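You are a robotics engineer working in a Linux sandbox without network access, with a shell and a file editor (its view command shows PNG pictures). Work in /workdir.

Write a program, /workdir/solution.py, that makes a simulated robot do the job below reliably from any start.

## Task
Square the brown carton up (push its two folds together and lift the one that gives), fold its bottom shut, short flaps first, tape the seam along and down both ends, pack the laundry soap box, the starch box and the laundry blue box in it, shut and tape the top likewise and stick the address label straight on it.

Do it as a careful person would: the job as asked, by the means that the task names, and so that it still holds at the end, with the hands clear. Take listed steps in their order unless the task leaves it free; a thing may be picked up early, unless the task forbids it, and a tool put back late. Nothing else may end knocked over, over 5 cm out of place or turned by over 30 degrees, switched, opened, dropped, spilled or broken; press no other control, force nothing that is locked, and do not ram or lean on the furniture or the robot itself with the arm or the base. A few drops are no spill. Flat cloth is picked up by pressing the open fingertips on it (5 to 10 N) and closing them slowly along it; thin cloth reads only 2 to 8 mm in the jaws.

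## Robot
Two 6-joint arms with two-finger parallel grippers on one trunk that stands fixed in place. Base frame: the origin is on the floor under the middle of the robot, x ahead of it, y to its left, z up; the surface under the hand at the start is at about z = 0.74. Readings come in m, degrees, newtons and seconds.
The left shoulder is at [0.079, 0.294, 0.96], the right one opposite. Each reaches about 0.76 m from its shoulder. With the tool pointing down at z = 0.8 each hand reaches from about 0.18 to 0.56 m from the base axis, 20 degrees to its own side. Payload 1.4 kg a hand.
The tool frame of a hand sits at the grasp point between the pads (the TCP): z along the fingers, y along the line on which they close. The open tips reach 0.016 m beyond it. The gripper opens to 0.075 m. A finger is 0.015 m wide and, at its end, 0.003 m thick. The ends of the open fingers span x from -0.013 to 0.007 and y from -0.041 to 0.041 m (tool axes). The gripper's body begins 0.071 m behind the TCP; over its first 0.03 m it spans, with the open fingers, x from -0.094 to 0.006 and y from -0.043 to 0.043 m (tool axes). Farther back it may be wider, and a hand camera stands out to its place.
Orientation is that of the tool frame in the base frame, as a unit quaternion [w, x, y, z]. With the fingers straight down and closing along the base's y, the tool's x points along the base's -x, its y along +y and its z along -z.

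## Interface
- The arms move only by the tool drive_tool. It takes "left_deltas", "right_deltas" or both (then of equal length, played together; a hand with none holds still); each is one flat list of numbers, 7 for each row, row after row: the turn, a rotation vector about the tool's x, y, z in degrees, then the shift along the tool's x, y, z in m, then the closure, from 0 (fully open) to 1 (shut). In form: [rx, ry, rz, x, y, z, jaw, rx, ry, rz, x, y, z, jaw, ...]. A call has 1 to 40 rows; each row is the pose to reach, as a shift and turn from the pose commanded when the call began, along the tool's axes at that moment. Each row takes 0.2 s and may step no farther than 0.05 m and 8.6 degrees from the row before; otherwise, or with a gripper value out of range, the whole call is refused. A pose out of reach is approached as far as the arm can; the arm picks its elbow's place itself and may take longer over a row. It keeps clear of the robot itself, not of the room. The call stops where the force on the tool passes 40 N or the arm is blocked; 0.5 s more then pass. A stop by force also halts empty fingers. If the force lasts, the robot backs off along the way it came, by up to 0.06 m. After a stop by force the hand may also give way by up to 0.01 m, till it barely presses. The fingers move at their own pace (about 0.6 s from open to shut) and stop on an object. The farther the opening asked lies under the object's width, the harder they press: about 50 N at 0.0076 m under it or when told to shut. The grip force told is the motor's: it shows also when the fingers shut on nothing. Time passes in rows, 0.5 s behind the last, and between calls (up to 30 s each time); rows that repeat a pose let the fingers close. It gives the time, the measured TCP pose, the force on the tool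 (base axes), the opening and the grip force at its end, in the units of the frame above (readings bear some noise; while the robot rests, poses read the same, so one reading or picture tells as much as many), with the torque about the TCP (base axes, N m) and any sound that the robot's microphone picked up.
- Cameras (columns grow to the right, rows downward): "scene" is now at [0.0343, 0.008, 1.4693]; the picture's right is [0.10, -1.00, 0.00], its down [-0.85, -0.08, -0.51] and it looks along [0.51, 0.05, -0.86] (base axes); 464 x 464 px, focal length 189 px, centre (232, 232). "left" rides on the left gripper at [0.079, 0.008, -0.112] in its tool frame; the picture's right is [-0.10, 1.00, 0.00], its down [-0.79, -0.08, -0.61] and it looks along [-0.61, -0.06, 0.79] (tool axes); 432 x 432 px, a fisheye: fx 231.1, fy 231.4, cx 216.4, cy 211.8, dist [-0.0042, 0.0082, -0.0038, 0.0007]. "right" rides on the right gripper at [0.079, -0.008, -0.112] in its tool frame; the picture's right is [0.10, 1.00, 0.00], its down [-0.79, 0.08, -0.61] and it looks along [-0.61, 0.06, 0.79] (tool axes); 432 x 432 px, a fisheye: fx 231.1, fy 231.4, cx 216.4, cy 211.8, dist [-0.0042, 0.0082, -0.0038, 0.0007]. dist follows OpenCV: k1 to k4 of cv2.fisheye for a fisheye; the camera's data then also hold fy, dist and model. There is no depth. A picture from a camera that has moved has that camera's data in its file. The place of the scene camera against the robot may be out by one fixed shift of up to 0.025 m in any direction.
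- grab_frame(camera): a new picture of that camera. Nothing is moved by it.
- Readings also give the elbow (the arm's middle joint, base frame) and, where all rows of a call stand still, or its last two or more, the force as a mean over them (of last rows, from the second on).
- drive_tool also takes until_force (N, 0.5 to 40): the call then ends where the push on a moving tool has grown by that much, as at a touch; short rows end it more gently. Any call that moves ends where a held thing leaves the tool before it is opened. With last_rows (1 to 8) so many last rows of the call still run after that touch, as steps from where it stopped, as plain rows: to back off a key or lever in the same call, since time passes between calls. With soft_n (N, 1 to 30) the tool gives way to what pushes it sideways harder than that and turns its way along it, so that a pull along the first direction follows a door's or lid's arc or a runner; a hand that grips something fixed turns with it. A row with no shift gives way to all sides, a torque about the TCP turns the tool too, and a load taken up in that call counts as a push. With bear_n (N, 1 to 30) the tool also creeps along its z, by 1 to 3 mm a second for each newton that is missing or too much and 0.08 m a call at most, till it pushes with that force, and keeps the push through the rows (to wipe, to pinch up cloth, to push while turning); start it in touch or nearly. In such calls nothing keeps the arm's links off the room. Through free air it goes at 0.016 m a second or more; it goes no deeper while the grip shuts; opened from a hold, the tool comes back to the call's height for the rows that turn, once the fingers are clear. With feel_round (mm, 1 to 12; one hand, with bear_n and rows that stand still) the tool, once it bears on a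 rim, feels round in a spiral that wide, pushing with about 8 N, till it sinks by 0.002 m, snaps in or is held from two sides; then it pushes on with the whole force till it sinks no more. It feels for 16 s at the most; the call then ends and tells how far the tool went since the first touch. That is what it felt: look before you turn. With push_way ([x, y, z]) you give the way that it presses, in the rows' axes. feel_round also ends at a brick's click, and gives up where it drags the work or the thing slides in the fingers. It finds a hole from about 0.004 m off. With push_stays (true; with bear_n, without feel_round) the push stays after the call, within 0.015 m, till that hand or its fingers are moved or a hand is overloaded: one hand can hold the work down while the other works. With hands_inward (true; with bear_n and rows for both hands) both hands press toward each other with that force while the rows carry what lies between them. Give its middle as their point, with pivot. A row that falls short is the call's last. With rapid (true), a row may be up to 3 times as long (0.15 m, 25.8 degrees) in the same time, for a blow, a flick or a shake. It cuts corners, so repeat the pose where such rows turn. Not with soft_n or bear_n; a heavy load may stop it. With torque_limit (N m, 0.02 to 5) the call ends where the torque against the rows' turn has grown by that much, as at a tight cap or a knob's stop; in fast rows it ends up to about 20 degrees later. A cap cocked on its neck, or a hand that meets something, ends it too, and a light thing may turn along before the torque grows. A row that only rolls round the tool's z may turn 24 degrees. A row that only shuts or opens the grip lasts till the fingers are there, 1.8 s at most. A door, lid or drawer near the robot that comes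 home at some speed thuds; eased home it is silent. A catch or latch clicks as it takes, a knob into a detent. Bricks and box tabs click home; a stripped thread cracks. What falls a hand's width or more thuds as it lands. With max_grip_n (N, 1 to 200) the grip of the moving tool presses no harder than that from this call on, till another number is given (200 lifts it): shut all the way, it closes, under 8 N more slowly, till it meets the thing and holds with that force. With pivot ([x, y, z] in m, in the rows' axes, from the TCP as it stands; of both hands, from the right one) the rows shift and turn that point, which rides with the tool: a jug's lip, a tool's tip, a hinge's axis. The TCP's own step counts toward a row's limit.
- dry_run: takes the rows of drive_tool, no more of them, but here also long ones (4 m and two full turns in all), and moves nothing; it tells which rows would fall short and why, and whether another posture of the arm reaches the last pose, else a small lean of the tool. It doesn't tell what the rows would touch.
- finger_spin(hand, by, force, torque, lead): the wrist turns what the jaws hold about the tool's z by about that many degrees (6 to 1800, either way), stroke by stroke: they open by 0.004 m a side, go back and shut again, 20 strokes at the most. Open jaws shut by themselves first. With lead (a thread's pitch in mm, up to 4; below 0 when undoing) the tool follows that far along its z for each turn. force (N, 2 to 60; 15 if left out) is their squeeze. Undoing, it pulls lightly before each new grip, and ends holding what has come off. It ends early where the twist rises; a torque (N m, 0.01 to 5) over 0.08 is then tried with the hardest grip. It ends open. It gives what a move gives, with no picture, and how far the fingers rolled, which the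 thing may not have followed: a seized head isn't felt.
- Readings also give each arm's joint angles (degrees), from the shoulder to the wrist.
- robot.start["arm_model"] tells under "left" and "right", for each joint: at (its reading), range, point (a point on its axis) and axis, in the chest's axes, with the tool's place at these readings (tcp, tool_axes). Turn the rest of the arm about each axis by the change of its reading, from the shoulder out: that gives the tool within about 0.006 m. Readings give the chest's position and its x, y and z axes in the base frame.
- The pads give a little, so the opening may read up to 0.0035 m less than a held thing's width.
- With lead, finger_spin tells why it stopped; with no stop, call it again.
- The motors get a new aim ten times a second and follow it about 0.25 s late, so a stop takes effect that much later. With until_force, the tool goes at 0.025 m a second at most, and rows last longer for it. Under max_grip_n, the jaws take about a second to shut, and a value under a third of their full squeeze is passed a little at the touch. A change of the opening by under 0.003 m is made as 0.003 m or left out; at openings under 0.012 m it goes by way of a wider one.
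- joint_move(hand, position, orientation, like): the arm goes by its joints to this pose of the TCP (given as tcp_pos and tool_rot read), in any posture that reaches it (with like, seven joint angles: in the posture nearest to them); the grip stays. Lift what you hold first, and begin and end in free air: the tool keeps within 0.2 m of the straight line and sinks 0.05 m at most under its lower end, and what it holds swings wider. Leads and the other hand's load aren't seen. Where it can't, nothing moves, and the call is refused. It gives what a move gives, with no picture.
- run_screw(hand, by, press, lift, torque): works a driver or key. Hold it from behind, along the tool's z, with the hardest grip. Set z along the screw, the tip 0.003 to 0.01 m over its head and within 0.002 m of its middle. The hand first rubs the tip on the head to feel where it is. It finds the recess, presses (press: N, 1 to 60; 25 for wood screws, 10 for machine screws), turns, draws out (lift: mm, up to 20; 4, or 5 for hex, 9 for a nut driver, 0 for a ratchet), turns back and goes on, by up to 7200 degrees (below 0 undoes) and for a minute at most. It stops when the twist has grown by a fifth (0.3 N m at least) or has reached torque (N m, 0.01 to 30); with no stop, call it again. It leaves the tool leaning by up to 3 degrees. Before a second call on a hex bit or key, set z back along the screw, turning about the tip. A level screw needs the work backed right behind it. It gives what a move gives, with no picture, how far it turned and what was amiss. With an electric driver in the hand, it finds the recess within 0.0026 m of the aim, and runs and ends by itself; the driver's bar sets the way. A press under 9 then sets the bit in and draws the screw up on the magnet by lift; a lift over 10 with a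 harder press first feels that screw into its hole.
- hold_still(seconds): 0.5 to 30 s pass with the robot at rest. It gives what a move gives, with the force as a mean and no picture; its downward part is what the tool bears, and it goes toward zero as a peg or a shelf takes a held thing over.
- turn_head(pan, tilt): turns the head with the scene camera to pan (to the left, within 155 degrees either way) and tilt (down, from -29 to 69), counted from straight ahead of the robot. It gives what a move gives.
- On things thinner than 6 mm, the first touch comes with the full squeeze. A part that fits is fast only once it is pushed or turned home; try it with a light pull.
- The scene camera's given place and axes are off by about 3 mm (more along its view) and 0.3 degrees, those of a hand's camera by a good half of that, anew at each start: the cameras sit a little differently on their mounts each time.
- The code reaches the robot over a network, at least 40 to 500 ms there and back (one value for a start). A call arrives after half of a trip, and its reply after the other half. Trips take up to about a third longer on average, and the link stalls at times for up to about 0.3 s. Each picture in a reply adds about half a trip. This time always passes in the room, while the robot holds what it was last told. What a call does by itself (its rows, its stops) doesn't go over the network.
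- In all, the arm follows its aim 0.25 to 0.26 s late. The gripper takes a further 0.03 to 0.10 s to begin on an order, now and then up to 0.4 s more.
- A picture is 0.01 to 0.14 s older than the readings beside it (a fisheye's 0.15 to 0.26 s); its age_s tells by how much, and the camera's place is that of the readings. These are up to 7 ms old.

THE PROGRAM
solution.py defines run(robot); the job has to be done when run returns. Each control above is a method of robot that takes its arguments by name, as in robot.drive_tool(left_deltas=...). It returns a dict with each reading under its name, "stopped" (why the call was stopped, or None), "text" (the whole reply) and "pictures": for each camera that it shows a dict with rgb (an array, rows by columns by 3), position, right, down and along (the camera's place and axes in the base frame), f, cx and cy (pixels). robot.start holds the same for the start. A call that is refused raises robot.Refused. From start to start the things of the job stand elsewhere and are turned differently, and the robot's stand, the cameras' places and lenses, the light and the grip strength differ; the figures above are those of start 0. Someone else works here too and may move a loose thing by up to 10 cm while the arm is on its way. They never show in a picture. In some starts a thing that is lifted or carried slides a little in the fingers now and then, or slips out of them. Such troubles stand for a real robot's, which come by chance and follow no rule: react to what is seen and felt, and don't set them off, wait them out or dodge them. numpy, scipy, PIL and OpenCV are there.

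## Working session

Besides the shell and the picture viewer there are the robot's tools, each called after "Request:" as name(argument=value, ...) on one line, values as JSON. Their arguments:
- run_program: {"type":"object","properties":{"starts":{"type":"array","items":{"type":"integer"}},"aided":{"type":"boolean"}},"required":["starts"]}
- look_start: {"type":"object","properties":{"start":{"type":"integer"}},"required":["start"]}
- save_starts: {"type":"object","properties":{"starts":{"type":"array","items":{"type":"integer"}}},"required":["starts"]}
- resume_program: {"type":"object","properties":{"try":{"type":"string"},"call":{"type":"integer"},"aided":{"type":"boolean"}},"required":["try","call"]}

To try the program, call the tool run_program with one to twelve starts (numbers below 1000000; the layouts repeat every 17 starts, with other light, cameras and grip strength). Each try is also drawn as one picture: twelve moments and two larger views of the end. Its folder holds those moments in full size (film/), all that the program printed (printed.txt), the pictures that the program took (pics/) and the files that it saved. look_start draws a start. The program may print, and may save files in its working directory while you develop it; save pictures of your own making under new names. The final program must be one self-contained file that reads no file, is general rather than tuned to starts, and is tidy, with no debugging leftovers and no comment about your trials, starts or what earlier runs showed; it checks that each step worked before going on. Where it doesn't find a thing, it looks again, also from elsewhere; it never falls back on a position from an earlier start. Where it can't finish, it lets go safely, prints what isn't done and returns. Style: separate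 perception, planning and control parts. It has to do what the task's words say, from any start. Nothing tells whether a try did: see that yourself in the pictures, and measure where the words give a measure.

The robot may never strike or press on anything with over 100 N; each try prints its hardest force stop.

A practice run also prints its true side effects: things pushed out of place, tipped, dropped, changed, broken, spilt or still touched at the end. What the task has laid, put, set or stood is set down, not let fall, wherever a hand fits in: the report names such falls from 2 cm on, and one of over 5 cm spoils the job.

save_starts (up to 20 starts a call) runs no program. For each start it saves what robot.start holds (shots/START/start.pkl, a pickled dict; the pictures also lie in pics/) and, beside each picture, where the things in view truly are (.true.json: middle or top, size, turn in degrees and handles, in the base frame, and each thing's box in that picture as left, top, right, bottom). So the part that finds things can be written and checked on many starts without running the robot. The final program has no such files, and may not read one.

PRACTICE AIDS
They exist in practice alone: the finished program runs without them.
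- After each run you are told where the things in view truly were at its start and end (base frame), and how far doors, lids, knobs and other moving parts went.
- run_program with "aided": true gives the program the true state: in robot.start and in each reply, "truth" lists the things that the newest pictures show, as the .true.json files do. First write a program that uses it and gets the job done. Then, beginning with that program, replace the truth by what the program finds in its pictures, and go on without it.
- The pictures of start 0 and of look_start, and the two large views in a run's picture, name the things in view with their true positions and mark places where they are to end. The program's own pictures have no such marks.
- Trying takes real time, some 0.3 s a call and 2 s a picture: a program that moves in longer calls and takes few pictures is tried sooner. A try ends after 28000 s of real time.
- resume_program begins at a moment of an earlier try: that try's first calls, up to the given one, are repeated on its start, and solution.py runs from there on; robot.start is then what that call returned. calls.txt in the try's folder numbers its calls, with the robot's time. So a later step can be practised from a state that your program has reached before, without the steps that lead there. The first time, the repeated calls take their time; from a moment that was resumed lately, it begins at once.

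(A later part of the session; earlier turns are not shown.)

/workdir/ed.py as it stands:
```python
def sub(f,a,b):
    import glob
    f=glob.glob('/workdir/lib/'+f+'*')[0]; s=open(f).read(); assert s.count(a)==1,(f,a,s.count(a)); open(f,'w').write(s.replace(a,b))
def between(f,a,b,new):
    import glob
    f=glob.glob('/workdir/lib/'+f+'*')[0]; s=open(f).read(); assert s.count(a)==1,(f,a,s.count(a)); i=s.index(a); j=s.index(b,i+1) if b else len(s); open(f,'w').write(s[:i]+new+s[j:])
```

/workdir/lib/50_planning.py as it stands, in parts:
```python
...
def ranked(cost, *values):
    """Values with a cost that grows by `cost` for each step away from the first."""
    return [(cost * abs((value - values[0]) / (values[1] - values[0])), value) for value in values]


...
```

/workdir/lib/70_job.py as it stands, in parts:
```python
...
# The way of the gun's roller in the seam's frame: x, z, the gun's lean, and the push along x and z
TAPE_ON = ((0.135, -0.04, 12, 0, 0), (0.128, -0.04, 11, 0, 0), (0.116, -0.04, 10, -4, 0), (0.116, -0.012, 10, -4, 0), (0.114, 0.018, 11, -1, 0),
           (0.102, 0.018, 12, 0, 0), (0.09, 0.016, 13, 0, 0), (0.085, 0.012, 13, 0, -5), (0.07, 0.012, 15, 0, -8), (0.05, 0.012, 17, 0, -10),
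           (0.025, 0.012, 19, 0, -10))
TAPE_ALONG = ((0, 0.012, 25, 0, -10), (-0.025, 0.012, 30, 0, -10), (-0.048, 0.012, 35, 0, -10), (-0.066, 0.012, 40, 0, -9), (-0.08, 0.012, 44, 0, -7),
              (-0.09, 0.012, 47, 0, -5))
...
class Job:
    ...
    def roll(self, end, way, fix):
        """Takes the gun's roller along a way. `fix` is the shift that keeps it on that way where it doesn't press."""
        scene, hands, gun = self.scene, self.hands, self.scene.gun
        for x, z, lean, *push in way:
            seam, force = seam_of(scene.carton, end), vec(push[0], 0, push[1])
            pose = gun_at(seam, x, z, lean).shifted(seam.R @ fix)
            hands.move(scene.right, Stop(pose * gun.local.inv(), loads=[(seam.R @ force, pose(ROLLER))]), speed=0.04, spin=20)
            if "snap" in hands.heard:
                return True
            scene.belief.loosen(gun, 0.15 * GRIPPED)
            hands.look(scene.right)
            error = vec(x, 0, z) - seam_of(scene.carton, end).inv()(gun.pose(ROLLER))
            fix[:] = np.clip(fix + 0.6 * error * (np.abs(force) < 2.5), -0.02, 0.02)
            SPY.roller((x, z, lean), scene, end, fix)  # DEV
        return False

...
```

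```bash
cd /workdir; cat lib/52_moves.py
```

```text
# ============================================================================
# Planning: the moves of the job. A plan gives poses from what is known when it is called.
# ============================================================================


def tip_on(point, R):
    """The pose with axes R whose shut fingertips stand on the level of `point`."""
    return tool_at(point + (0.007 * abs(R[2, 0]) + 0.003 * abs(R[2, 1])) * Z, R, TIP)


TIP_CORNERS = TIP + np.array(list(product((-0.007, 0.007), (-0.003, 0.003), (0.0,))))
FLAT = 2   # the angle of the flat carton


def plan_squaring(scene, last):
    """A corner of a fingertip on each fold of the flat carton; as it opens, the carton is moved to where there is room.

    Returns each hand's choice, whose plan gives the pose and the fold's place for an angle, and the carton's shift.
    """
    carton = scene.carton

    def finger(arm, along, shift, fore, lean, turn, high_lean):
        def axes(outward, turn):
            return rot(Y, turn) @ rot(Z, -arm.side * outward) @ rot(X, -fore) @ frame(-Y, -Z)

        def foremost(R):
            corners = TIP_CORNERS @ R.T
            index = np.argmin(arm.side * corners[:, 0])
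            return TIP_CORNERS[index], corners[index, 1] - corners[:, 1].min()

        def at(angle, out=0.0, up=0.0):
            moved, R = carton.pose * Pose(shift * ramp(angle, 30, 85)), axes(np.interp(angle, (12, 75), (lean, high_lean)), turn)
            corner, height = foremost(R)
            fold = vec(LENGTH / 2, height - CARD, along) if arm.side > 0 else vec(-LENGTH / 2 - WIDTH * cos(angle), WIDTH * sin(angle), along)
            point = moved(fold + vec(arm.side * out, up - WIDTH / 2, 0))
            return tool_at(point, moved.R @ R, corner), point

        if max(foremost(axes(lean, turn + error))[1] for error in (-7, 7)) > 0.0055:
            return None, ()
        if opened.gap(carried((carton.pose * Pose(shift)).inv() * at(90)[0], SHUT_HAND[-CAMERA:])) < 0.01:
            return None, ()
        keys = ((FLAT, 0.012), (FLAT, 0.012, 0.04), (45,), (90,), (90, 0.03, 0.03) if arm.side > 0 else (last,))
        return at, (at(*key)[0] for key in keys)

    def place_cost(shift):
        shape, pose = Carton(), carton.pose * Pose(shift)
        shape.values[SQUARE] = last
        crowded = lack(others.gap(cover(shape.blocks(pose))), 0.025)
        return 25 * crowded + 15 * norm(shift) + 12 * lack(pose(-0.12 * Z)[0] - 0.22, 0.1) + 25 * (not on_table(scene, pose.p[None], 0.04))

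    others, table = Room.of(scene, None, (carton, scene.table)), Room([scene.table])
    opened = Room(scene.imagine(Pose(), {}).carton.blocks())
    shifts = [vec(-slide, 0, ahead) for slide in np.arange(0, 0.14, 0.03) for ahead in np.arange(-0.03, 0.13, 0.03)]
    shifts = sorted(((place_cost(shift), shift) for shift in shifts), key=lambda item: item[0])
    best = (2 * NO_CHOICE.cost, NO_CHOICE, NO_CHOICE)
    for (cost_a, shift), (cost_b, along) in product(shifts[:10], around(0, 0.03, 1, 1.5)):
        cost, choices = cost_a + cost_b, []
        for arm in scene.arms:
            if cost < best[0]:
                choices.append(choose(arm, partial(finger, arm, along, shift), others, table, best=NO_CHOICE._replace(cost=best[0] - cost),
                                      fore=ranked(0.7, 15, 0, 30, 45) + [(2, -15)], turn=ranked(0.0, 0, 15, -15) + [(1.5, 30), (1.5, -30)],
                                      lean=ranked(1.0, 38, 30, 46) + [(5.0, 22)],
                                      high_lean=ranked(1.0, 35, 45, 55, 65) if arm.side > 0 else ranked(1.0, 35, 25, 45)))
                cost += choices[-1].cost
        if cost < best[0] and all(choice.plan for choice in choices):
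            best = (cost, *choices, shift)
    return need(best[1], "reach the left fold"), need(best[2], "reach the right fold"), best[3]


def standing(place, yaw, end):
    """The carton's pose on the table with that end up; with its bottom up it stands on the top flaps."""
    return Pose((*place[:2], TABLE_Z + HEIGHT / 2 + (FLAP if end == BOTTOM else CARD / 2)), frame(end * Z, heading(yaw)))


def resting(carton, place, R, lift=0.0):
    """The carton's pose with axes R whose lowest corner is `lift` over the table."""
    lowest = min(block.corners()[:, 2].min() for block in carton.blocks(Pose(R=R)))
    return Pose((*place[:2], TABLE_Z + lift - lowest), R)


def swept_cost(scene, poses):
    room = Room.of(scene, None, (scene.carton, scene.table))
    return 25 * lack(room.gap(np.vstack([cover(scene.carton.blocks(pose)) for pose in poses])), 0.02)


def pinch(skew, camera, along, height):
    """The tool in a flap's frame as it pinches the flap: from the free edge at `skew` 0, from an end at 90."""
    return tool_at(vec(along, 0, height), rot(Y, skew) @ frame(-Z, camera * X), vec(0, 0, 0.012))


def upper_wall(carton):
    return max(range(4), key=lambda wall: (carton.pose * carton.wall(wall)[0]).p[2])


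Turn = namedtuple("Turn", "entry poses goal")


def plan_turn(scene, end, goal):
    """One hand pinches the upper flap of the lying carton and stands the carton up at `goal`, or half a turn from it."""
    carton, wall = scene.carton, upper_wall(scene.carton)
    start, axis = carton.pose, cross(end * carton.pose.z, Z)
    times, others = np.linspace(0, 1, 11), Room(carton.blocks_but(end, wall))

    def build(way, camera, skew, bend, ease):
        grip = pinch(skew, camera, 0, 0.03)
        poses = [pose * carton.flap(end, wall, angle) * grip for pose, angle in zip(way[1:], np.interp(times, (0, ease), (bend, 0)))]

        def entry(depth):
            """The open hand with its tips so far in from the flap's edge, and the pinch."""
            held = carton.pose * carton.flap(end, wall, bend) * grip
            flap = carton.pose * carton.flap(end, wall, carton.angle(end, wall))
            return tool_at(flap(vec(0, 0, FLAP - depth)), held.R, TIP), held

        if others.gap(carried(entry(0.04)[0], OPEN_HAND)) < 0.004:
            return None, ()
        return Turn(entry, poses + [way[-1] * carton.flap(end, wall, 0) * grip], way[-1]), [entry(-0.02)[0], *poses[::2], poses[-1]]

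    best = NO_CHOICE
    for flip, wait, lift in product((0, 180), (0.0, 0.3, 0.6), (0.015, 0.05)):
        yaw = wrap(yaw_of(goal.x) + flip - yaw_of(rot(axis, 90) @ start.x))
        if abs(yaw) < 130:
            turns = [rot(Z, yaw * ramp(t, wait, 1)) @ rot(axis, 90 * ramp(t, 0, 0.8)) @ start.R for t in times]
            way = [start] + [resting(carton, start.p + t * (goal.p - start.p), R, lift * ramp(t, 0, 0.2)) for t, R in zip(times, turns)]
            way.append(goal.turned(rot(Z, flip)))
            cost = swept_cost(scene, way[2:]) + 30 * lift
            for arm in scene.arms:
                best = choose(arm, build, Room.of(scene, arm, (carton, *scene.arms)), best=best, way=[(cost, way)], camera=ranked(0, 1, -1),
                              skew=around(0, 12, 4, 1.0), bend=ranked(1.0, -25, -35, -15, -45, -5), ease=ranked(0.2, 0.5, 0.9))
    return need(best, "stand the carton up")


def crease_moment(wall, angle):
    return (0.55 if wall in SHORT_WALLS else 0.8) * math.radians(0.384 * angle + 4.7)


FINGER_BACK = unit((-0.045, 0, -0.05))
STROKE = (0, 10, 20, 30, 41, 52, 62, 72, 80, 90, 100, 110, 118, 126, 134)   # far past shut, since the crease springs back
HALF_SHUT = 44   # a long flap at this angle keeps the short ones down


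def plan_stroke(scene, end, wall):
    """The sloping back of the shut fingers rides a short flap down. The plan gives the pose and the load for an angle."""
    carton = scene.carton

    def build(side, along, roll):
        def at(angle):
            hinge, flap = carton.pose * carton.hinge(end, wall), carton.pose * carton.flap(end, wall, angle)
            tilt = np.interp(angle, (0, 50, 70, 80, 100, 122), (27, 37, 40, 38, 28, 20))
            lap = 0.024 * (angle <= 42 + tilt)
            point = flap(vec(along, -CARD / 2, FLAP - 0.024 + lap))
            force = 1.0 + crease_moment(wall, max(angle, 12)) / max(hinge.inv()(point)[1], 0.017)
            R = rot(hinge.y, side) @ pointing(yaw_of(hinge.y), -tilt, roll)
            return tool_at(point, R, TIP - 0.008 * X + lap * FINGER_BACK), (-force * Z, point)

        return at, (at(angle)[0] for angle in (70, 0, 50, STROKE[-1]))

    best = NO_CHOICE
    for arm in scene.arms[::-1]:
        best = choose(arm, build, Room.of(scene, arm, (carton, *scene.arms)), Room(carton.blocks_but(end, *SHORT_WALLS)), best=best,
                      side=around(0, 8, 3, 0.7), along=around(0, 0.01, 2, 0.8), roll=around(0, 15, 2, 0.7))
    return need(best, "fold a short flap")


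def plan_flap_pinch(scene, end, wall, blocks):
    """The left hand pinches a long flap at its near end, to fold it nearly shut. The plan gives the pose for an angle."""
    carton = scene.carton
    near = -np.sign((carton.pose * carton.hinge(end, wall)).x @ seam_of(carton, end).x)

    def build(skew, last):
        def at(angle):
            return carton.pose * carton.flap(end, wall, angle) * pinch(near * skew, near, near * 0.074, 0.056)

        start = at(carton.angle(end, wall))
        return at, (at(last), at(HALF_SHUT), start, start.backed(0.05))

    room = Room.of(scene, scene.left, (carton, scene.right))
    return need(choose(scene.left, build, room, Room(blocks), hand_balls(CARD), skew=around(60, 6, 3, 0.4), last=ranked(1.5, 78, 74, 70)),
                "pinch a long flap")


def plan_holding(scene, end, wall, balls):
    """The right hand's open fingers hold both short flaps down next to the long flap `wall`. The plan takes the height."""
    carton = scene.carton

    def build(lean, inset, turn):
        def at(height):
            hinge = carton.pose * carton.hinge(end, wall)
            return tool_at(hinge(vec(0, inset, height)), pointing(yaw_of(hinge.y) + turn, lean), TIP - 0.003 * X)

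        return at, (at(0), at(0.09))

    room, near = Room.of(scene, scene.right, (carton, scene.left), balls), Room(carton.blocks_but(end, *SHORT_WALLS))
    return need(choose(scene.right, build, room, near, OPEN_HAND, lean=around(15, 5, 2, 1.0), inset=ranked(1.5, 0.04, 0.045, 0.035),
                       turn=around(0, 12, 1, 2.0)), "hold the short flaps")


def plan_press(scene, end, wall, balls):
    """The right hand's shut fingertips press a half shut long flap down. The plan gives pose and point for an angle."""
    carton = scene.carton

    def build(along, turn, lean):
        def at(angle, up=0.0):
            point = (carton.pose * carton.flap(end, wall, angle))(vec(0, -CARD / 2, 0.05)) + along * seam_of(carton, end).x + up * Z
            R = pointing(yaw_of(-(carton.pose * carton.hinge(end, wall)).y) + turn, lean)
            return tool_at(point, R, TIP + 0.007 * X), point

        return at, (at(90)[0], at(HALF_SHUT, 0.03)[0])

    room = Room.of(scene, scene.right, (carton, scene.left), balls)
    return need(choose(scene.right, build, room, Room(carton.blocks_but(end, wall, *SHORT_WALLS)), along=around(0.025, 0.015, 1, 0.5),
                       turn=around(0, 12, 2, 0.5), lean=around(10, 6, 2, 0.5)), "press a long flap down")


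def long_walls(carton):
    """The long wall on the left arm's side, then the other."""
    return sorted(LONG_WALLS, key=lambda wall: -(carton.pose * carton.wall(wall)[0]).p @ seam_of(carton, TOP).y)


def plan_long_flaps(scene, end):
    """The left hand's pinch on each long flap, the right hand's hold on the short flaps and its press on the first long one."""
    carton, (first, second) = scene.carton, long_walls(scene.carton)
    pinches = (plan_flap_pinch(scene, end, first, carton.blocks_but(end, first, *SHORT_WALLS)), plan_flap_pinch(scene, end, second, carton.blocks()[:4]))
    early = body_at(scene.left, [pinches[0].plan(0), pinches[0].plan(HALF_SHUT + 10)])
    late = body_at(scene.left, [pinches[1].plan(0), *(choice.plan(choice.values["last"]) for choice in pinches)])
    return *pinches, plan_holding(scene, end, second, early), plan_press(scene, end, first, late)


def seam_of(carton, end):
    """A frame on the middle of the shut flaps, with x to the end that is far from the left arm and z up."""
    pose = carton.pose
    return Pose(pose(end * (HEIGHT + CARD) / 2 * Z), frame(Z, pose.x * np.sign(pose.x @ heading(-50))))


def plan_pincer(scene, end):
    """The left hand's fingers press both long flaps down at the near end. The plan gives pose, point and opening as they go from 0 to 1."""
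    carton = scene.carton

    def build(tilt, along):
        def at(progress, up=0.0):
            seam = seam_of(carton, end)
            angles = [90 - (1 - progress) * (90 - min(carton.angle(end, wall), 60)) for wall in long_walls(carton)]
            spots = [(side * (FLAP + CARD / 2 * cos(angle) - 0.058 * sin(angle)), 0.058 * cos(angle) + CARD / 2 * (sin(angle) - 1))
                     for side, angle in zip((1, -1), angles)]
            point = seam(vec(along, *np.mean(spots, axis=0) + (0, up)))
            return tool_at(point, pointing(yaw_of(seam.x), tilt), TIP + 0.002 * X), point, min(spots[0][0] - spots[1][0], FULL_OPENING)

        return at, (at(1)[0], at(0, 0.03)[0])

    room = Room.of(scene, scene.left, (carton, scene.gun, scene.right), gun_sweep(scene, end, GUN_KEYS[:4]))
    return need(choose(scene.left, build, room, hand=hand_balls(0.03), tilt=around(45, 7, 3, 0.5), along=ranked(1.0, -0.055, -0.065, -0.045)),
                "hold the seam")


def plan_touch(scene, arm, points, balls):
    """A pose in which the shut fingertips stand on one of the ranked points of the carton, with the arm clear of `balls`."""
    def build(point, azimuth, tilt):
        pose = tip_on(point, pointing(azimuth, tilt))
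        return pose, (pose, pose.shifted(0.04 * Z))

    room = Room.of(scene, arm, (scene.carton, scene.gun, *scene.arms), balls)
    return need(choose(arm, build, room, point=points, azimuth=around(yaw_of(points[0][1] - arm.mount), 12, 5, 0.2),
                       tilt=ranked(0.7, 10, 25, 40, 50, 58, 65)), "press on the carton")


def plan_view(scene, arm, target, azimuth, elevation):
    """A pose from which the arm's camera sees a point from about that direction."""
    def build(azimuth, elevation, distance, roll, aside):
        sight = -(cos(elevation) * heading(azimuth) + sin(elevation) * Z)
        camera = Pose(target - distance * sight, rot(sight, roll) @ frame(sight, heading(azimuth + 90)) @ rot(X, aside))
        pose = camera * scene.lens[arm].inv()
        return pose, [pose]

    return need(choose(arm, build, Room.of(scene, arm, scene.arms), azimuth=around(azimuth, 20, 2, 1.0), elevation=around(elevation, 12, 2, 1.0),
                       distance=ranked(1.0, 0.2, 0.24, 0.28), roll=around(0, 45, 4, 0.1), aside=ranked(0.3, 0, 15, 30)), "look at the carton")


def gun_at(seam, x, z, lean):
    """The gun's pose with its roller at x, z of the seam's frame, leaning toward the near end."""
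    return seam * tool_at(vec(x, 0, z), rot(Y, -lean) @ frame(-Y, -Z), ROLLER)


GUN_KEYS = ((0.135, -0.03, 14), (0.116, -0.045, 11), (0.1, 0.018, 13), (0.025, 0.012, 20), (-0.035, 0.012, 28),
            (-0.096, 0.012, 42), (-0.12, 0.005, 57), (-0.116, -0.055, 53), (-0.123, -0.06, 38))


def handle_grip(turn, tilt):
    """The tool in the gun's frame, tilted toward the nose; at `turn` 180 the camera rides on the nose's side."""
    return Pose((-0.055, HANDLE.pose.p[1], -0.002), pointing(0, tilt, turn))


TAPING_GRIP = handle_grip(180, 15)


def gun_sweep(scene, end, keys):
    """Balls over the right arm and the gun at these places along the seam."""
    seam, load = seam_of(scene.carton, end), np.vstack([hand_balls(0.02), carried(TAPING_GRIP.inv(), scene.gun.balls())])
    return body_at(scene.right, [gun_at(seam, *key) * TAPING_GRIP for key in keys], load)


def plan_anchor(scene, end):
    """The left hand holds the carton down beside the tape while the gun goes down the near end."""
    seam = seam_of(scene.carton, end)
    points = [(cost, seam(vec(x, 0.054, 0))) for cost, x in ranked(1.0, -0.03, 0.0, -0.06, 0.03)]
    return plan_touch(scene, scene.left, points, gun_sweep(scene, end, GUN_KEYS[3:]))


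HANGING = 60   # the angle at which the carton hangs from the two fingertips that lay it over


def plan_squeeze(scene):
    """A fingertip on each of two opposite walls lifts the carton till it hangs aslant, and rolls it down with its flaps to the robot.

    Returns the carton's way and each hand's choice, whose plan gives the hand's pose for a place in that way.
    """
    carton, start = scene.carton, scene.carton.pose
    best = (2 * NO_CHOICE.cost, None, [NO_CHOICE])
    for (axis, span, depth), (cost_a, yaw), (cost_b, slide) in product(((start.x, LENGTH, WIDTH), (start.y, WIDTH, LENGTH)), around(0, 20, 2, 0.7),
                                                                       ranked(1.0, 0.05, 0.02, 0.08, -0.01)):
        left = axis * np.sign(axis[1])
        ahead = cross(left, Z)
        spot = start.p - 0.011 * Z + 0.045 * rot(left, -HANGING) @ Z
        edge = start.inv()(start.p + (depth / 2 + CARD) * ahead - (HEIGHT / 2 + FLAP) * Z)
        goal = resting(carton, start.p + slide * X, rot(Z, yaw) @ rot(left, 90) @ start.R)
        rolling = [goal.turned(rot(rot(Z, yaw) @ left, angle - 90), goal(edge)) for angle in np.linspace(HANGING, 90, 4)]
        lifting = [resting(carton, start.toward(rolling[0], t).p, rot(Z, yaw * t) @ rot(left, HANGING * t) @ start.R, 0.008) for t in np.linspace(0, 1, 5)]
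        way = [start, *lifting, *rolling]
        cost, choices = cost_a + cost_b + swept_cost(scene, way), []
        for arm in scene.arms:
            def build(inward, dip, camera, outward=arm.side * left, ahead=ahead, spot=spot + arm.side * (span / 2 + CARD) * left, way=way):
                along = cos(dip) * ahead - sin(dip) * Z
                R = frame(cos(inward) * along - sin(inward) * outward, camera * cross(along, outward))

                def at(index, out=0.0):
                    turned = way[min(index, len(way) - 4)].R @ start.R.T
                    return tool_at((way[index] * start.inv())(spot + (out + 0.003 * cos(inward)) * outward), turned @ R, TIP)

                return at, [at(0, 0.03), at(3), at(5), at(len(way) - 1), at(len(way) - 1, 0.03)]

            if cost < best[0]:
                choices.append(choose(arm, build, Room.of(scene, arm, (carton, *scene.arms)), inward=ranked(0.7, 50, 60, 40, 70, 32),
                                      dip=around(45, 15, 4, 0.3), camera=ranked(0, 1, -1)))
                cost += choices[-1].cost + NO_CHOICE.cost * (choices[-1].plan is None)
        if cost < best[0]:
            best = (cost, way, choices)
    return best[1], [need(choice, "lay the carton over") for choice in best[2]]


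BOX_DEPTH, BOX_DROP = 0.012, 0.01
SLOTS = (vec(-0.04, 0.0), vec(0.047, 0.029), vec(0.047, -0.03))


def box_grip(box, turn, tilt):
    """The tool in a box's frame; with a tilt below 0 the camera is raised."""
    return tool_at((box.height - BOX_DEPTH) * Z, pointing(turn, tilt), TIP)


def box_width(box, turn):
    return box.parts()[0].size[1 if turn % 180 == 0 else 0]


Carry = namedtuple("Carry", "grip width above goal")


def plan_packing(scene, box, pose, arms):
    """Takes a box from `pose`, if that is given, to its place in the carton. `above` and `goal` give the box's poses."""
    carton, slot = scene.carton, SLOTS[scene.boxes.index(box)]
    width = box_width(box, 0)

    def inside():
        return Pose(carton.pose.p, seam_of(carton, TOP).R)

    def build(turn, tilt, lean, splay, swing):
        grip, side = box_grip(box, turn, tilt), np.sign(slot[1]) or 1
        R = rot(X, side * lean) @ rot(Z, turn + 180 * (slot[0] > 0) + side * splay)
        level = 1.5 * CARD + BOX_DROP - HEIGHT / 2 + box.height * cos(lean) + width / 2 * abs(sin(lean))
        above = Pose((slot[0], slot[1] / 2, HEIGHT / 2 + FLAP + box.height + 0.02), rot(X, swing) @ R)
        plan = Carry(grip, width, lambda: inside() * above, lambda: inside() * Pose((*slot, level), R))
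        taking = [pose * grip, (pose * grip).backed(0.07), pose.shifted(0.06 * Z) * grip] if pose else []
        if any(walls.gap(carried(key, OPEN_HAND)) < 0.015 for key in taking):
            return None, ()
        return plan, [plan.above().toward(plan.goal(), t) * grip for t in (0, 0.6, 1)] + taking

    best, walls = NO_CHOICE, Room(carton.blocks())
    for arm in arms:
        room, near = Room.of(scene, arm, (box, carton, scene.table, *scene.arms)), Room(carton.blocks() + [scene.table])
        best = choose(arm, build, room, near, hand_balls(width + 0.006), best, turn=ranked(0, 0, 180), tilt=around(-15, 4, 1, 0.3),
                      lean=ranked(0.5, 8, 14, 3) if slot[1] else around(0, 7, 2, 0.7), splay=ranked(1.0, 5, 9) if slot[1] else [(0, 0)],
                      swing=around(0, 12, 1, 1.0))
    return best


def plan_handing_on(scene, box):
    """Takes a box to a free place from which it can be packed."""
    size, room = box.parts()[0].size, Room.of(scene, None, (box, scene.table))
    spots = [Pose((x, y, box.pose.p[2]), rot(Z, yaw)) for x in np.arange(0.24, 0.52, 0.03) for y in np.arange(-0.15, 0.2, 0.03)
             for yaw in range(0, 180, 30)]
    spots = [(10 * norm(spot.p[:2] - (0.36, 0.02)) + 20 * lack(room.gap(cover(box.hull(spot))), 0.05), spot) for spot in spots
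             if on_table(scene, box.hull(spot)[0].corners(), 0.02)]
    best = NO_CHOICE
    for cost, spot in sorted(spots, key=lambda item: item[0])[:60]:
        if cost < best.cost:
            cost += plan_packing(scene, box, spot, scene.arms).cost

        def build(flip, turn, tilt, spot=spot):
            grip, goal = box_grip(box, turn, tilt), spot.turned(rot(Z, flip))
            plan = Carry(grip, box_width(box, turn), lambda: goal.shifted(0.06 * Z), lambda: goal)
            return plan, (box.pose * grip, box.pose.shifted(0.06 * Z) * grip, goal * grip, plan.above() * grip)

        for arm in scene.arms:
            best = choose(arm, build, Room.of(scene, arm, (box, scene.table, *scene.arms)), Room([scene.table]), OPEN_HAND, best,
                          flip=[(cost, 0), (cost, 180)], turn=ranked(0, 0, 180) + [(3, 90), (3, 270)] * int(size[0] < 0.065),
                          tilt=ranked(0.5, 10, 20, 0, 30, -10, 40, 50))
    return need(best, f"take the {box.name}")


def on_table(scene, points, margin):
    return bool(np.all(np.abs(scene.table.pose.inv()(points)[:, :2]) < scene.table.size[:2] / 2 - margin))


def label_place(carton):
    """Where the label is to lie: square on the top, with the end that the hand holds toward the robot."""
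    return seam_of(carton, TOP) * Pose((0, 0.025, 0.001), rot(Z, -90))


def plan_label(scene):
    """The left hand's pose in the label's frame: one with which it takes the label's free end and lays it on the carton."""
    source, place = scene.feeder.pose * LABEL.pose, label_place(scene.carton)

    def build(yaw, tilt, camera):
        R = frame(cos(tilt) * heading(90 + yaw) - sin(tilt) * Z, camera * heading(yaw))
        grip = tool_at(vec(np.clip(yaw / 30, -1, 1) * 0.022, 0.009 - LABEL.size[1] / 2, 0), R, vec(0, 0, 0.012))
        keys = [source * grip, (source * grip).backed(0.04), place * grip, (place * grip).backed(0.04), (place * grip).shifted(0.07 * Z)]
        return grip, keys

    room = Room.of(scene, scene.left, (scene.feeder, scene.carton, scene.right))
    return need(choose(scene.left, build, room, hand=hand_balls(0.026), yaw=around(0, 15, 3, 1.5), tilt=ranked(2.0, 14, 19, 24, 29),
                       camera=ranked(0, 1, -1)), "take the label")
```

```bash
cd /workdir; cat lib/30_things.py lib/50_planning.py lib/54_places.py
```

```text
# ============================================================================
# Shapes of the things
# ============================================================================

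TABLE_Z = 0.74
BROWN, ORANGE, RED, GREEN, BLUE, WHITE, DARK, TABLETOP = range(8)
CORNERS = np.array(list(product((-1.0, 1.0), repeat=3)))


class Block:
    """An oblong with its middle and axes at `pose`."""

    def __init__(self, pose, size, colour=DARK):
        self.pose, self.size, self.colour = pose, np.asarray(size, float), colour

    def corners(self):
        return self.pose(CORNERS * self.size / 2)

    def moved(self, pose):
        return Block(pose * self.pose, self.size, self.colour)


def cover(blocks):
    """Small balls all over the blocks."""
    grids = [block.pose(np.array(list(product(*(np.linspace(-side / 2, side / 2, 2 + int(side / 0.06)) if side > 0.005 else (0.0,)
                                                 for side in block.size))))) for block in blocks]
    return np.pad(np.vstack(grids), ((0, 0), (0, 1)), constant_values=0.002)


def disc(middle, radius, height, colour, count):
    side = 2 * radius * tan(90 / count)
    return [Block(Pose(middle, rot(Z, 180 * i / count)), (2 * radius, side, height), colour) for i in range(count)]


class Solids:
    """Many blocks, for quick distances and rays."""

    def __init__(self, blocks):
        self.blocks = blocks
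        self.p = np.array([block.pose.p for block in blocks])
        self.R = np.array([block.pose.R for block in blocks])
        self.half = np.array([block.size / 2 for block in blocks])

    def gap(self, balls):
        """Least distance between the blocks and the balls."""
        q = np.abs((balls[:, :3] - self.p[:, None]) @ self.R) - self.half[:, None]
        distance = np.sqrt((np.maximum(q, 0) ** 2).sum(axis=2)) + np.minimum(q.max(axis=2), 0)
        return float((distance - balls[:, 3]).min())

    def cast(self, origin, rays):
        """For each ray, the first block that it meets (or -1), how far off, and the normal of that face."""
        first, depth, normal = np.full(len(rays), -1), np.full(len(rays), 9.0), np.zeros((len(rays), 3))
        for index, (p, R, half) in enumerate(zip(self.p, self.R, self.half)):
            near = np.flatnonzero((rays @ (p - origin)) ** 2 > (p - origin) @ (p - origin) - half @ half)
            start, slope = (origin - p) @ R, 1 / (rays[near] @ R + 1e-12)
            enter, leave = -start * slope - half * np.abs(slope), -start * slope + half * np.abs(slope)
            distance = enter.max(axis=1)
            hit = (distance > 0) & (distance < leave.min(axis=1)) & (distance < depth[near] - 1e-5)
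            first[near[hit]], depth[near[hit]], normal[near[hit]] = index, distance[hit], R.T[enter[hit].argmax(axis=1)]
        return first, depth, normal


class Thing:
    """A thing on the table or in a hand. `values` is its shift and turn from where it was last put."""

    def __init__(self, name, parts, height, symmetry=180, hull=None, weight=0.0):
        self.name, self.own_parts, self.own_hull = name, parts, hull
        self.height, self.symmetry, self.weight = height, symmetry, weight
        self.values = np.zeros(6)
        self.found = False
        self.put(Pose((0, 0, TABLE_Z + height)))

    def set(self, values):
        self.values = values

    def put(self, pose, holder=None):
        self.holder = holder
        self.anchor = Pose(pose.p)
        self.attitude = (holder.pose if holder else self.anchor).inv() * pose
        self.set(np.r_[np.zeros(6), self.values[6:]])

    @property
    def local(self):
        return nudge(self.values) * self.attitude

    @property
    def pose(self):
        return (self.holder.pose if self.holder else self.anchor) * self.local

    def parts(self):
        return self.own_parts

    def blocks(self, pose=None):
        """The blocks whose edges show in pictures."""
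        pose = pose or self.pose
        return [part.moved(pose) for part in self.parts()]

    def hull(self, pose=None):
        """The blocks that hold all of it."""
        pose = pose or self.pose
        return [part.moved(pose) for part in self.own_hull or self.parts()]

    def balls(self):
        return cover(self.hull(Pose()))


def packet(name, size, colour):
    band = Block(Pose(size[2] / 2 * Z), (0.97 * size[0], 0.36 * size[1], 0.0002), WHITE)
    body = Block(Pose(), size, colour)
    return Thing(name, [body, band], size[2] / 2, hull=[body], weight=1.0)


HANDLE = Block(Pose((-0.0865, -0.018, 0)), (0.131, 0.02, 0.03), BLUE)
ROLL = vec(0.0385, 0.009, 0.0)
ROLLER = vec(0.141, -0.050, 0.0)
LABEL = Block(Pose((0, -0.026, 0.0378)), (0.076, 0.114, 0.0005), WHITE)


def tape_gun():
    nose = Block(Pose(ROLLER), (0.02, 0.02, 0.052))
    parts = [HANDLE, nose, *disc(ROLL, 0.0532, 0.05, ORANGE, 8), *disc(ROLL, 0.0364, 0.051, BLUE, 6)]
    hull = [HANDLE, Block(Pose((0.07, -0.035, 0)), (0.166, 0.054, 0.058)), *disc(ROLL, 0.054, 0.058, ORANGE, 4)]
    return Thing("tape gun", parts, 0.029, 360, hull, 5.3)


def label_feeder():
    return Thing("label feeder", [Block(Pose((0, 0.004, -0.001)), (0.118, 0.107, 0.073)), LABEL], 0.0375, 360)


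def leaflet():
    return Thing("leaflet", [Block(Pose(R=rot(X, -30)), (0.422, 0.001, 0.302), WHITE)], 0.135, 360)


LENGTH, WIDTH, HEIGHT = 0.200, 0.140, 0.096   # between the creases
CARD, FLAP = 0.004, 0.072
BOTTOM, TOP = -1, 1
LEFT, BACK, RIGHT, FRONT = range(4)
SHORT_WALLS, LONG_WALLS = (LEFT, RIGHT), (BACK, FRONT)
FLAPS = list(product((BOTTOM, TOP), range(4)))
SQUARE = 6   # index of the angle by which the carton is opened; the flaps' angles follow it


class Carton(Thing):
    """Its x goes to the left wall, y to the back wall and z to the top. Squared, and with a flap shut, the angle is 90."""

    def __init__(self):
        super().__init__("carton", None, WIDTH / 2 + CARD)
        self.values = np.r_[np.zeros(6), 2.0, np.zeros(len(FLAPS))]
        self.put(Pose(self.anchor.p, frame(X, Y)))

    @property
    def square(self):
        return self.values[SQUARE]

    @staticmethod
    def slot(end, wall):
        return SQUARE + 1 + FLAPS.index((end, wall))

    def angle(self, end, wall):
        return self.values[self.slot(end, wall)]

    def wall(self, wall):
        """A wall's middle in the carton's frame, with x along it, y to the inside and z to the top; and its length."""
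        long_side, short_side = LENGTH * X, WIDTH * heading(180 - self.square)
        along = (short_side, -long_side, -short_side, long_side)[wall]
        middle = ((long_side, short_side, -long_side, -short_side)[wall] + short_side - WIDTH * Y) / 2
        R = frame(Z, along)
        return Pose(middle - CARD / 2 * R[:, 1], R), norm(along)

    def middle(self):
        return self.pose((self.wall(FRONT)[0].p + self.wall(BACK)[0].p) / 2)

    def hinge(self, end, wall):
        """A flap's hinge in the carton's frame, with x along it, y to the inside and z the way that the open flap stands."""
        rise = HEIGHT / 2 - (CARD if wall in SHORT_WALLS else 0)
        return self.wall(wall)[0] * Pose(end * rise * Z, np.diag([end, 1.0, end]))

    def flap(self, end, wall, angle):
        """The hinge's frame turned along with the flap."""
        return self.hinge(end, wall) * Pose(R=rot(X, -angle))

    def parts(self):
        """The four walls, then the flaps in the order of FLAPS."""
        walls = [self.wall(wall) for wall in range(4)]
        parts = [Block(pose, (length, CARD, HEIGHT - 2 * CARD * (wall in SHORT_WALLS)), BROWN) for wall, (pose, length) in enumerate(walls)]
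        for end, wall in FLAPS:
            middle = self.flap(end, wall, self.angle(end, wall)) * Pose(FLAP / 2 * Z)
            parts.append(Block(middle, (walls[wall][1] - 0.006, CARD, FLAP), BROWN))
        return parts

    def blocks_but(self, end, *walls):
        """All blocks but those of some flaps."""
        left_out = [4 + FLAPS.index((end, wall)) for wall in walls]
        return [block for index, block in enumerate(self.blocks()) if index not in left_out]


# ============================================================================
# Planning: free ways, and the choice among ways to do a thing
# ============================================================================

class Failed(Exception):
    pass


TRUNK = [Block(Pose((0, 0, 0.7)), (0.335, 0.86, 0.325)), Block(Pose((-0.05, 0, 1.0)), (0.09, 0.09, 1.2))]
SHOULDERS = np.array([(0.06, 0.3 * side, z, radius) for side in (1, -1) for z, radius in ((0.88, 0.06), (0.93, 0.062), (0.985, 0.068))])
UNSEEN = Block(Pose((0.6, 0, 0.7)), (0.9, 2, 0.28))   # kept clear of until the table has been looked at
TIPS = 8   # so many of a hand's balls belong to its fingertips
CAMERA = 5   # and so many of the last to its camera
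SHUT_HAND, OPEN_HAND = hand_balls(0), hand_balls(FULL_OPENING)


class Room:
    """Blocks and balls to keep clear of."""

    def __init__(self, blocks, balls=None):
        self.solids, self.balls = Solids(blocks), balls

    @classmethod
    def of(cls, scene, arm, without=(), balls=None):
        """All that stands in an arm's way, the other arm included unless `balls` stand for it."""
        things = [thing for thing in scene.things() if thing not in without and (arm is None or thing.holder is not arm)]
        blocks = TRUNK + [block for thing in things for block in thing.hull()] + [scene.table or UNSEEN] * (scene.table not in without)
        others = [other.body() for other in scene.arms if arm not in (other, None) and other not in without]
        return cls(blocks, np.vstack([SHOULDERS, *(others if balls is None else [balls])]))

    def gap(self, balls):
        gap = self.solids.gap(balls)
        if self.balls is None:
            return gap
        return min(gap, float((cdist(balls[:, :3], self.balls[:, :3]) - balls[:, 3:] - self.balls[:, 3]).min()))


def joint_line(a, b, step=4.0):
    return np.linspace(a, b, 2 + int(np.abs(b - a).max() / step))


def find_way(starts, goals, gap_at):
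    """Postures from starts[0] to goals[0] between which the arm keeps well clear, or as clear as at the ends; or None.

    The further starts and goals are postures near them that are worth trying on the way.
    """
    ends = [(end, gap_at(end)) for end in (starts[0], goals[0])]

    def clear(a, b):
        line = joint_line(a, b, 3.0)
        return all(gap_at(joints) >= min([wanted] + [gap - 0.003 + wanted / 30 * np.abs(joints - end).max() for end, gap in ends])
                   for joints in line[np.argsort(np.abs(np.linspace(-1, 1, len(line))))])

    random = np.random.default_rng(0)
    for wanted in (0.03, 0.018, 0.009):
        trees = [[[end]] + [[end, via] for via in vias if clear(end, via)] for end, *vias in (starts, goals)]
        for out, back in sorted(product(*trees), key=lambda pair: len(pair[0]) + len(pair[1])):
            if clear(out[-1], back[-1]):
                return out + back[::-1]
        for attempt in range(250):
            own, other = trees[attempt % 2], trees[1 - attempt % 2]
            branch = own[random.integers(len(own))]
            toward = (other[0][0] - branch[-1]) * random.uniform(0, 0.6) * random.integers(2)
            via = branch[-1] + toward + random.normal(vec(0, -10, -8, 0, 0, 0), min(8 + attempt / 5, 30)) * random.uniform(0.3, 1)
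            via = np.clip(via, JOINT_LOW + 5, JOINT_HIGH - 5)
            if not clear(branch[-1], via):
                continue
            own.append(branch + [via])
            for rest in (other[0], min(other, key=lambda way: np.abs(way[-1] - via).max())):
                if clear(via, rest[-1]):
                    way = own[-1] + rest[::-1]
                    return way[::-1] if attempt % 2 else way
    return None


def escapes(arm, pose):
    """Postures in which the hand has drawn back or risen from a pose."""
    solved = [arm.solve(arm.eased(away)) for away in (pose.backed(0.06), pose.shifted(0.06 * Z), pose.shifted(0.13 * Z))]
    return [joints for joints, margin in solved if margin > 0]


Choice = namedtuple("Choice", "cost arm plan values")
NO_CHOICE = Choice(45.0, None, None, None)


def lack(have, wanted):
    return (1 - min(have, wanted) / wanted) ** 2


def ranked(cost, *values):
    """Values with a cost that grows by `cost` for each step away from the first."""
    return [(cost * abs((value - values[0]) / (values[1] - values[0])), value) for value in values]


def around(middle, step, count, cost):
    return ranked(cost, middle, *(middle + side * step * i for i in range(1, count + 1) for side in (1, -1)))


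def choose(arm, build, room, near=None, hand=SHUT_HAND, best=NO_CHOICE, **ranges):
    """The best plan that `build` makes from the ranked values, judged by the reach and the clearance of its key poses.

    `build` returns a plan and its key poses. `near` is what the fingertips may touch and the rest of the hand may come close to.
    """
    options = [(sum(cost for cost, _ in option), [value for _, value in option]) for option in product(*ranges.values())]
    for cost, values in sorted(options, key=lambda option: option[0]):
        if cost >= best.cost:
            break
        values = dict(zip(ranges, values))
        plan, poses = build(**values)
        if plan is None:
            continue
        postures, margin = [], 99.0
        for pose in poses:
            joints, own_margin = arm.solve(pose)
            postures.append(joints)
            margin = min(margin, own_margin)
            if margin < 0:
                break
        cost += 14 * lack(margin, 15)
        if margin < 0 or cost >= best.cost:
            continue
        bodies = [arm.balls(joints, hand) for joints in postures]
        cost += 25 * lack(room.gap(np.vstack(bodies)), 0.025)
        if near and cost < best.cost:
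            cost += 15 * lack(near.gap(np.vstack([body[TIPS:] for body in bodies])), 0.012)
        if cost < best.cost:
            best = Choice(cost, arm, plan, values)
    return best


def need(choice, what):
    if choice.plan is None:
        raise Failed(f"no hand can {what}")
    return choice


def body_at(arm, poses, hand=SHUT_HAND):
    return np.vstack([arm.balls(arm.solve(pose)[0], hand) for pose in poses])


# ============================================================================
# Planning: where to work
# ============================================================================

WORK_PLACE, WORK_HEADING = vec(0.41, -0.15), -52


def plan_gun_move(scene, goal):
    """The grip, with the camera on the handle's side, by which the gun goes to one of the ranked poses `goal`."""
    def build(goal, tilt):
        grip = handle_grip(0, tilt)
        return (grip, goal), [(pose * grip).backed(back) for pose in (goal, scene.gun.pose) for back in (0, 0.07)]

    room = Room.of(scene, scene.right, (scene.gun, scene.table, scene.left))
    return need(choose(scene.right, build, room, hand=OPEN_HAND, goal=goal, tilt=ranked(0.5, 15, 25, 5, 35)), "move the tape gun")


def gun_rests(scene):
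    """Ranked poses, clear of the work, from which the gun can be taken with the taping grip."""
    room, rests = Room.of(scene, None, (scene.gun, scene.table)), []
    for x, y, yaw in product(np.arange(0.26, 0.58, 0.04), np.arange(-0.74, -0.44, 0.04), range(-180, 180, 15)):
        rest = Pose((x, y, TABLE_Z + scene.gun.height), rot(Z, yaw))
        margin = scene.right.margin(rest * TAPING_GRIP, (rest * TAPING_GRIP).backed(0.07))
        if margin > 5 and on_table(scene, scene.gun.hull(rest)[1].corners(), 0.04):
            balls = cover(scene.gun.hull(rest))
            apart = np.linalg.norm(balls[:, :2] - WORK_PLACE, axis=1).min()
            cost = 14 * lack(margin, 15) + 20 * lack(room.gap(balls), 0.09) + 20 * lack(apart - 0.25, 0.1)
            rests.append((cost + 5 * norm(rest.p - scene.gun.pose.p) + rest.gap(scene.gun.pose)[1] / 100, rest))
    return rests


def work_costs(scene, pose, end):
    """The costs of all that is done to that end of the carton at `pose`, one after the other."""
    done = {(BOTTOM, wall): 90 for wall in range(4) if end == TOP}
    opened = scene.imagine(pose, done)
    half_shut = scene.imagine(pose, {**done, **{(end, wall): 85 for wall in SHORT_WALLS}})
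    shut = scene.imagine(pose, {**done, **{(end, wall): 90 for wall in range(4)}})
    yield 14 * lack(scene.right.margin(*(gun_at(seam_of(shut.carton, end), *key) * TAPING_GRIP for key in GUN_KEYS)), 15)
    yield plan_pincer(shut, end).cost
    yield plan_anchor(shut, end).cost
    yield sum(choice.cost for choice in plan_long_flaps(half_shut, end))
    for wall in SHORT_WALLS:
        yield plan_stroke(opened, end, wall).cost
    if end == BOTTOM:
        yield sum(choice.cost for choice in plan_squeeze(shut)[1])
        return
    yield plan_label(shut).cost
    for box in scene.boxes:
        yield plan_packing(opened, box, None, [scene.right]).cost


def plan_work_place(scene, end, plan_getting_there):
    """The choice that `plan_getting_there` gives for the pose at which the work on that end goes best."""
    room, places = Room.of(scene, None, (scene.carton, scene.table)), []
    for dx, dy, turn in product((0, 0.03, -0.03, 0.06, -0.06, 0.09), (0, 0.04, -0.04, 0.08, -0.08, -0.12), (0, 8, -8, 16, -16)):
        pose = standing(WORK_PLACE + (dx, dy), WORK_HEADING + turn, end)
        if on_table(scene, Block(pose, (LENGTH, WIDTH, 0.1)).corners(), 0.015):
            apron = cover([Block(Pose((*pose.p[:2], TABLE_Z + 0.03), pose.R), (LENGTH, WIDTH, 0))])
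            places.append((25 * lack(room.gap(apron), 0.07) + 20 * math.hypot(dx, dy) + abs(turn) / 10, pose))
    best = Choice(2 * NO_CHOICE.cost, None, None, None)
    for count, (cost, pose) in enumerate(sorted(places, key=lambda place: place[0])):
        if best.cost < 24 + count:
            break
        try:
            for part in work_costs(scene, pose, end):
                cost += part
                if cost > best.cost:
                    break
            else:
                choice = plan_getting_there(scene, end, pose)
                best = min(best, choice._replace(cost=cost + choice.cost), key=lambda choice: choice.cost)
        except Failed:
            continue
    return need(best, "bring the carton to a place of work")
```

```bash
cd /workdir; cat sq.sh; cat mk.py; W=170 ./sq.sh 075_start0 7 'look' | head -60
```

```text
#!/bin/bash
# sq.sh run step [regex]: compact log of one step
sed -n "/===== $2 /,/===== $(($2+1)) /p" runs/$1*/log.txt | grep -v "${3:-zzz}" | sed -E 's/ t[0-9]+ drive//; s/ o0\.0//g; s/0\.([0-9]{3})/\1/g; s/ max_grip_n=200//; s/ A [-0-9 ]*$/&/' | cut -c1-${W:-150}
#!/usr/bin/env python3
"""mk.py last retry [run:step ...]: dev build"""
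import sys,glob,base64,os,py_compile
os.chdir('/workdir'); saved=[]
for a in sys.argv[3:]:
    r,k=a.split(':'); d=glob.glob(f'runs/{r}*')[0]
    _,n,t=[l.split() for l in open(d+'/s/index') if l.split()[0]==k][0]; saved.append((float(t),base64.b64encode(open(f'{d}/s/{k}','rb').read()).decode())); print(d,'call',n)
s=''.join(open(f).read() for f in sorted(glob.glob('lib/[0-8]*.py')))+f'\nFINE,LAST,RETRY,SAVED=[{os.environ.get("FINE","")}],{sys.argv[1]},{sys.argv[2]},{saved!r}\n'+open('lib/99_dev.py').read()+(open(os.environ['EXP']).read() if 'EXP' in os.environ else '')
open('solution.py','w').write(s); py_compile.compile('solution.py',doraise=True)
98 # ===== 7 tape the bottom real 93
99 R25 R[441 -626 833 F -2 2 -0 o50.0] 
101 R3 R[449 -619 799 F -1 -1 1 o50.0] 
103 R2 R[449 -618 793 F -0 1 1 o50.0] 
104 R3 R[457 -613 764 F -2 3 1 o50.0] 
105 R1 R[458 -613 765 F -2 2 1 o21.7] 
106 R6 R[458 -615 826 F -4 5 -5 o21.7] 
107 # plan_pincer left c1.0 tilt=59 along=-055 (0s)
108 L10 L[364 -111 1.009 F -2 3 0 o74.5] 
110 L2 L[364 -112 997 F -1 0 2 o74.5] 
111 L2 L[362 -111 994 F -2 2 -1 o74.5] 
112 L24 L[361 -105 919 F -0 -0 25 o28.3] sq89 B90,90,90,90 T0,2,0,0 @362 -192 859 y-56 t90
114 R31 R[503 -265 1.075 F 3 -2 -3 o21.7] 
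116 R3 R[501 -255 1.066 F 2 -2 -2 o21.7] 
117 # roll 135 -40 12 | bel 137 1 -38 | true 140 -2 -41 L 13 ax 1 -0 | fix -1 -0 -1 grip -0 -2 0
118 R2 R[499 -250 1.063 F 2 -0 -4 o21.7] 
119 # roll 128 -40 11 | bel 129 1 -40 | true 131 -0 -43 L 12 ax -0 0 | fix -2 -1 -1 grip -1 -2 0
120 R5 R[493 -241 1.063 F 3 -3 -3 o21.7]  !! heard: rip
121 # roll 116 -40 10 | bel 115 0 -40 | true 117 -1 -43 L 10 ax 0 0 | fix -2 -1 -1 grip -0 -2 0
122 R5 R[492 -241 1.089 F 2 -2 -7 o21.7] 
123 # roll 116 -12 10 | bel 115 -1 -14 | true 117 -2 -17 L 11 ax 0 0 | fix -2 -1 1 grip -1 -2 0
124 R7 R[489 -234 1.121 F 1 -0 -5 o21.7] 
125 # roll 114 18 11 | bel 105 1 18 | true 107 -0 14 L 10 ax 0 0 | fix 3 -1 1 grip -1 -2 0
126 R2 R[484 -229 1.123 F 3 1 -2 o21.7] 
127 # roll 102 18 12 | bel 105 -0 20 | true 107 -1 17 L 12 ax -1 0 | fix 2 -1 -0 grip -1 -2 0
128 R4 R[475 -215 1.120 F 2 -0 -2 o21.7] 
129 # roll 90 16 13 | bel 92 -1 16 | true 95 -4 13 L 14 ax 1 1 | fix 1 -1 0 grip -1 -2 0
130 R5 R[473 -212 1.116 F 2 -0 3 o21.7]  !! heard: rip
131 # roll 85 12 13 | bel 91 1 15 | true 95 -1 12 L 15 ax -1 0 | fix -3 -1 0 grip -1 -2 0
132 R6 R[461 -194 1.114 F 1 -1 3 o21.7]  !! heard: rip
133 # roll 70 12 15 | bel 80 3 15 | true 83 -0 12 L 18 ax 0 -0 | fix -9 -3 0 grip -1 -3 0
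134 R6 R[441 -168 1.113 F 2 -1 7 o21.7]  !! heard: rip
135 # roll 50 12 17 | bel 57 1 15 | true 61 -2 11 L 21 ax -1 0 | fix -14 -4 0 grip -1 -3 0
136 R6 R[421 -139 1.112 F 2 -0 6 o21.7]  !! heard: rip
137 # roll 25 12 19 | bel 28 -0 15 | true 32 -3 12 L 23 ax -1 0 | fix -16 -3 0 grip -1 -3 0
138 L13 L[343 -077 970 F 2 -4 0 o28.3] 
138 # plan_anchor left c5.3 azimuth=-93.9 tilt=65 (0s)
139 L10 L[422 -058 961 F -3 2 -1] 
140 L11 L[421 -060 926 F 0 1 16] 
141 R7 R[394 -102 1.109 F 1 -2 8 o21.7]  !! heard: rip
142 # roll 0 12 24 | bel -3 -1 15 | true -1 -3 11 L 26 ax -1 0 | fix -14 -3 0 grip -1 -3 0
143 R6 R[376 -076 1.106 F 1 -2 4 o21.7]  !! heard: rip
144 # roll -25 12 27 | bel -23 -2 15 | true -20 -6 12 L 30 ax -0 1 | fix -15 -2 0 grip -0 -3 0
145 R6 R[354 -045 1.103 F 1 -2 5 o21.7]  !! heard: rip
146 # roll -50 12 30 | bel -50 -4 15 | true -48 -7 12 L 33 ax -0 1 | fix -15 1 0 grip -0 -3 0
147 R6 R[339 -020 1.100 F 0 -3 4 o21.7]  !! heard: rip, rip
148 # roll -75 12 32 | bel -71 -5 15 | true -68 -8 12 L 36 ax -1 2 | fix -18 4 0 grip -0 -3 0
149 R5 R[328 001 1.098 F -1 -3 3 o21.7]  !! heard: rip
150 # roll -90 12 34 | bel -90 -2 15 | true -86 -6 12 L 38 ax -1 2 | fix -18 5 0 grip -0 -3 0
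151 R6 R[304 043 1.080 F -0 -1 -4 o21.7] 
152 # roll -96 12 42 | bel -140 8 -6 | true -135 5 -9 L 38 ax 2 1 | fix 8 0 0 grip -0 -3 0
153 R3 R[307 035 1.077 F 0 4 -3 o21.7]  !! heard: rip
154 # roll -98 12 48 | bel -118 12 1 | true -116 10 -3 L 43 ax 2 -1 | fix 20 -7 7 grip -0 -3 0
155 R3 R[297 032 1.078 F 0 -2 -5 o21.7] 
156 # roll -106 14 53 | bel -100 2 16 | true -96 -2 13 L 50 ax 0 -1 | fix 16 -8 5 grip -0 -3 0
157 R5 R[284 049 1.065 F 1 -2 -5 o21.7] 
158 # roll -118 12 56 | bel -111 -2 12 | true -108 -3 8 L 53 ax 1 -1 | fix 12 -7 5 grip -1 -3 0
159 R4 R[278 058 1.050 F 1 -3 -4 o21.7] 
160 # roll -122 0 57 | bel -119 -2 -1 | true -116 -6 -5 L 55 ax 0 0 | fix 11 -6 5 grip -1 -3 0
161 R3 R[280 057 1.041 F -0 0 -3 o21.7] 
```

```bash
cd /workdir; cat > /tmp/e.py <<'EOF'
from ed import *
sub('52','aside=ranked(0.3, 0, 15, 30)','aside=ranked(0.3, -22, -32, -12)')
between('70','TAPE_ON = (','TAPE_ALONG = (','''TAPE_ON = ((0.135, -0.04, 12, 0, 0), (0.128, -0.04, 11, 0, 0), (0.116, -0.04, 10, -4, 0), (0.116, -0.04, 10, -7, 0), (0.116, -0.026, 10, -7, 0),
           (0.116, -0.012, 10, -6, 0), (0.116, 0, 10, -3, 0), (0.114, 0.018, 11, -1, 0), (0.102, 0.018, 12, 0, 0), (0.09, 0.016, 13, 0, 0),
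           (0.085, 0.012, 13, 0, -5), (0.07, 0.012, 15, 0, -8), (0.05, 0.012, 17, 0, -10), (0.025, 0.012, 19, 0, -10))
''')
sub('70','''            fix[:] = np.clip(fix + 0.6 * error * (np.abs(force) < 2.5), -0.02, 0.02)
''','''            free = (np.abs(force) < 2.5) | (X * error * force > 0)
            fix[:] = np.clip(fix + 0.6 * error * free, -0.02, 0.02)
''')
EOF
cat ed.py; python3 /tmp/e.py; sed -n '/^TAPE_ON/,/^TAPE_DOWN/p' lib/70_job.py; ./mk.py 30 0 075_start0:7
```

```text
def sub(f,a,b):
    import glob
    f=glob.glob('/workdir/lib/'+f+'*')[0]; s=open(f).read(); assert s.count(a)==1,(f,a,s.count(a)); open(f,'w').write(s.replace(a,b))
def between(f,a,b,new):
    import glob
    f=glob.glob('/workdir/lib/'+f+'*')[0]; s=open(f).read(); assert s.count(a)==1,(f,a,s.count(a)); i=s.index(a); j=s.index(b,i+1) if b else len(s); open(f,'w').write(s[:i]+new+s[j:])
TAPE_ON = ((0.135, -0.04, 12, 0, 0), (0.128, -0.04, 11, 0, 0), (0.116, -0.04, 10, -4, 0), (0.116, -0.04, 10, -7, 0), (0.116, -0.026, 10, -7, 0),
           (0.116, -0.012, 10, -6, 0), (0.116, 0, 10, -3, 0), (0.114, 0.018, 11, -1, 0), (0.102, 0.018, 12, 0, 0), (0.09, 0.016, 13, 0, 0),
           (0.085, 0.012, 13, 0, -5), (0.07, 0.012, 15, 0, -8), (0.05, 0.012, 17, 0, -10), (0.025, 0.012, 19, 0, -10))
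TAPE_ALONG = ((0, 0.012, 25, 0, -10), (-0.025, 0.012, 30, 0, -10), (-0.048, 0.012, 35, 0, -10), (-0.066, 0.012, 40, 0, -9), (-0.08, 0.012, 44, 0, -7),
              (-0.09, 0.012, 47, 0, -5))
TAPE_DOWN = ((-0.098, 0.012, 50, 0, -3), (-0.106, 0.013, 53, 0, -1), (-0.116, 0.01, 56, 0, 0), (-0.121, 0, 57, 0, 0), (-0.119, -0.008, 57, 1, 0),
runs/075_start0 call 98
```

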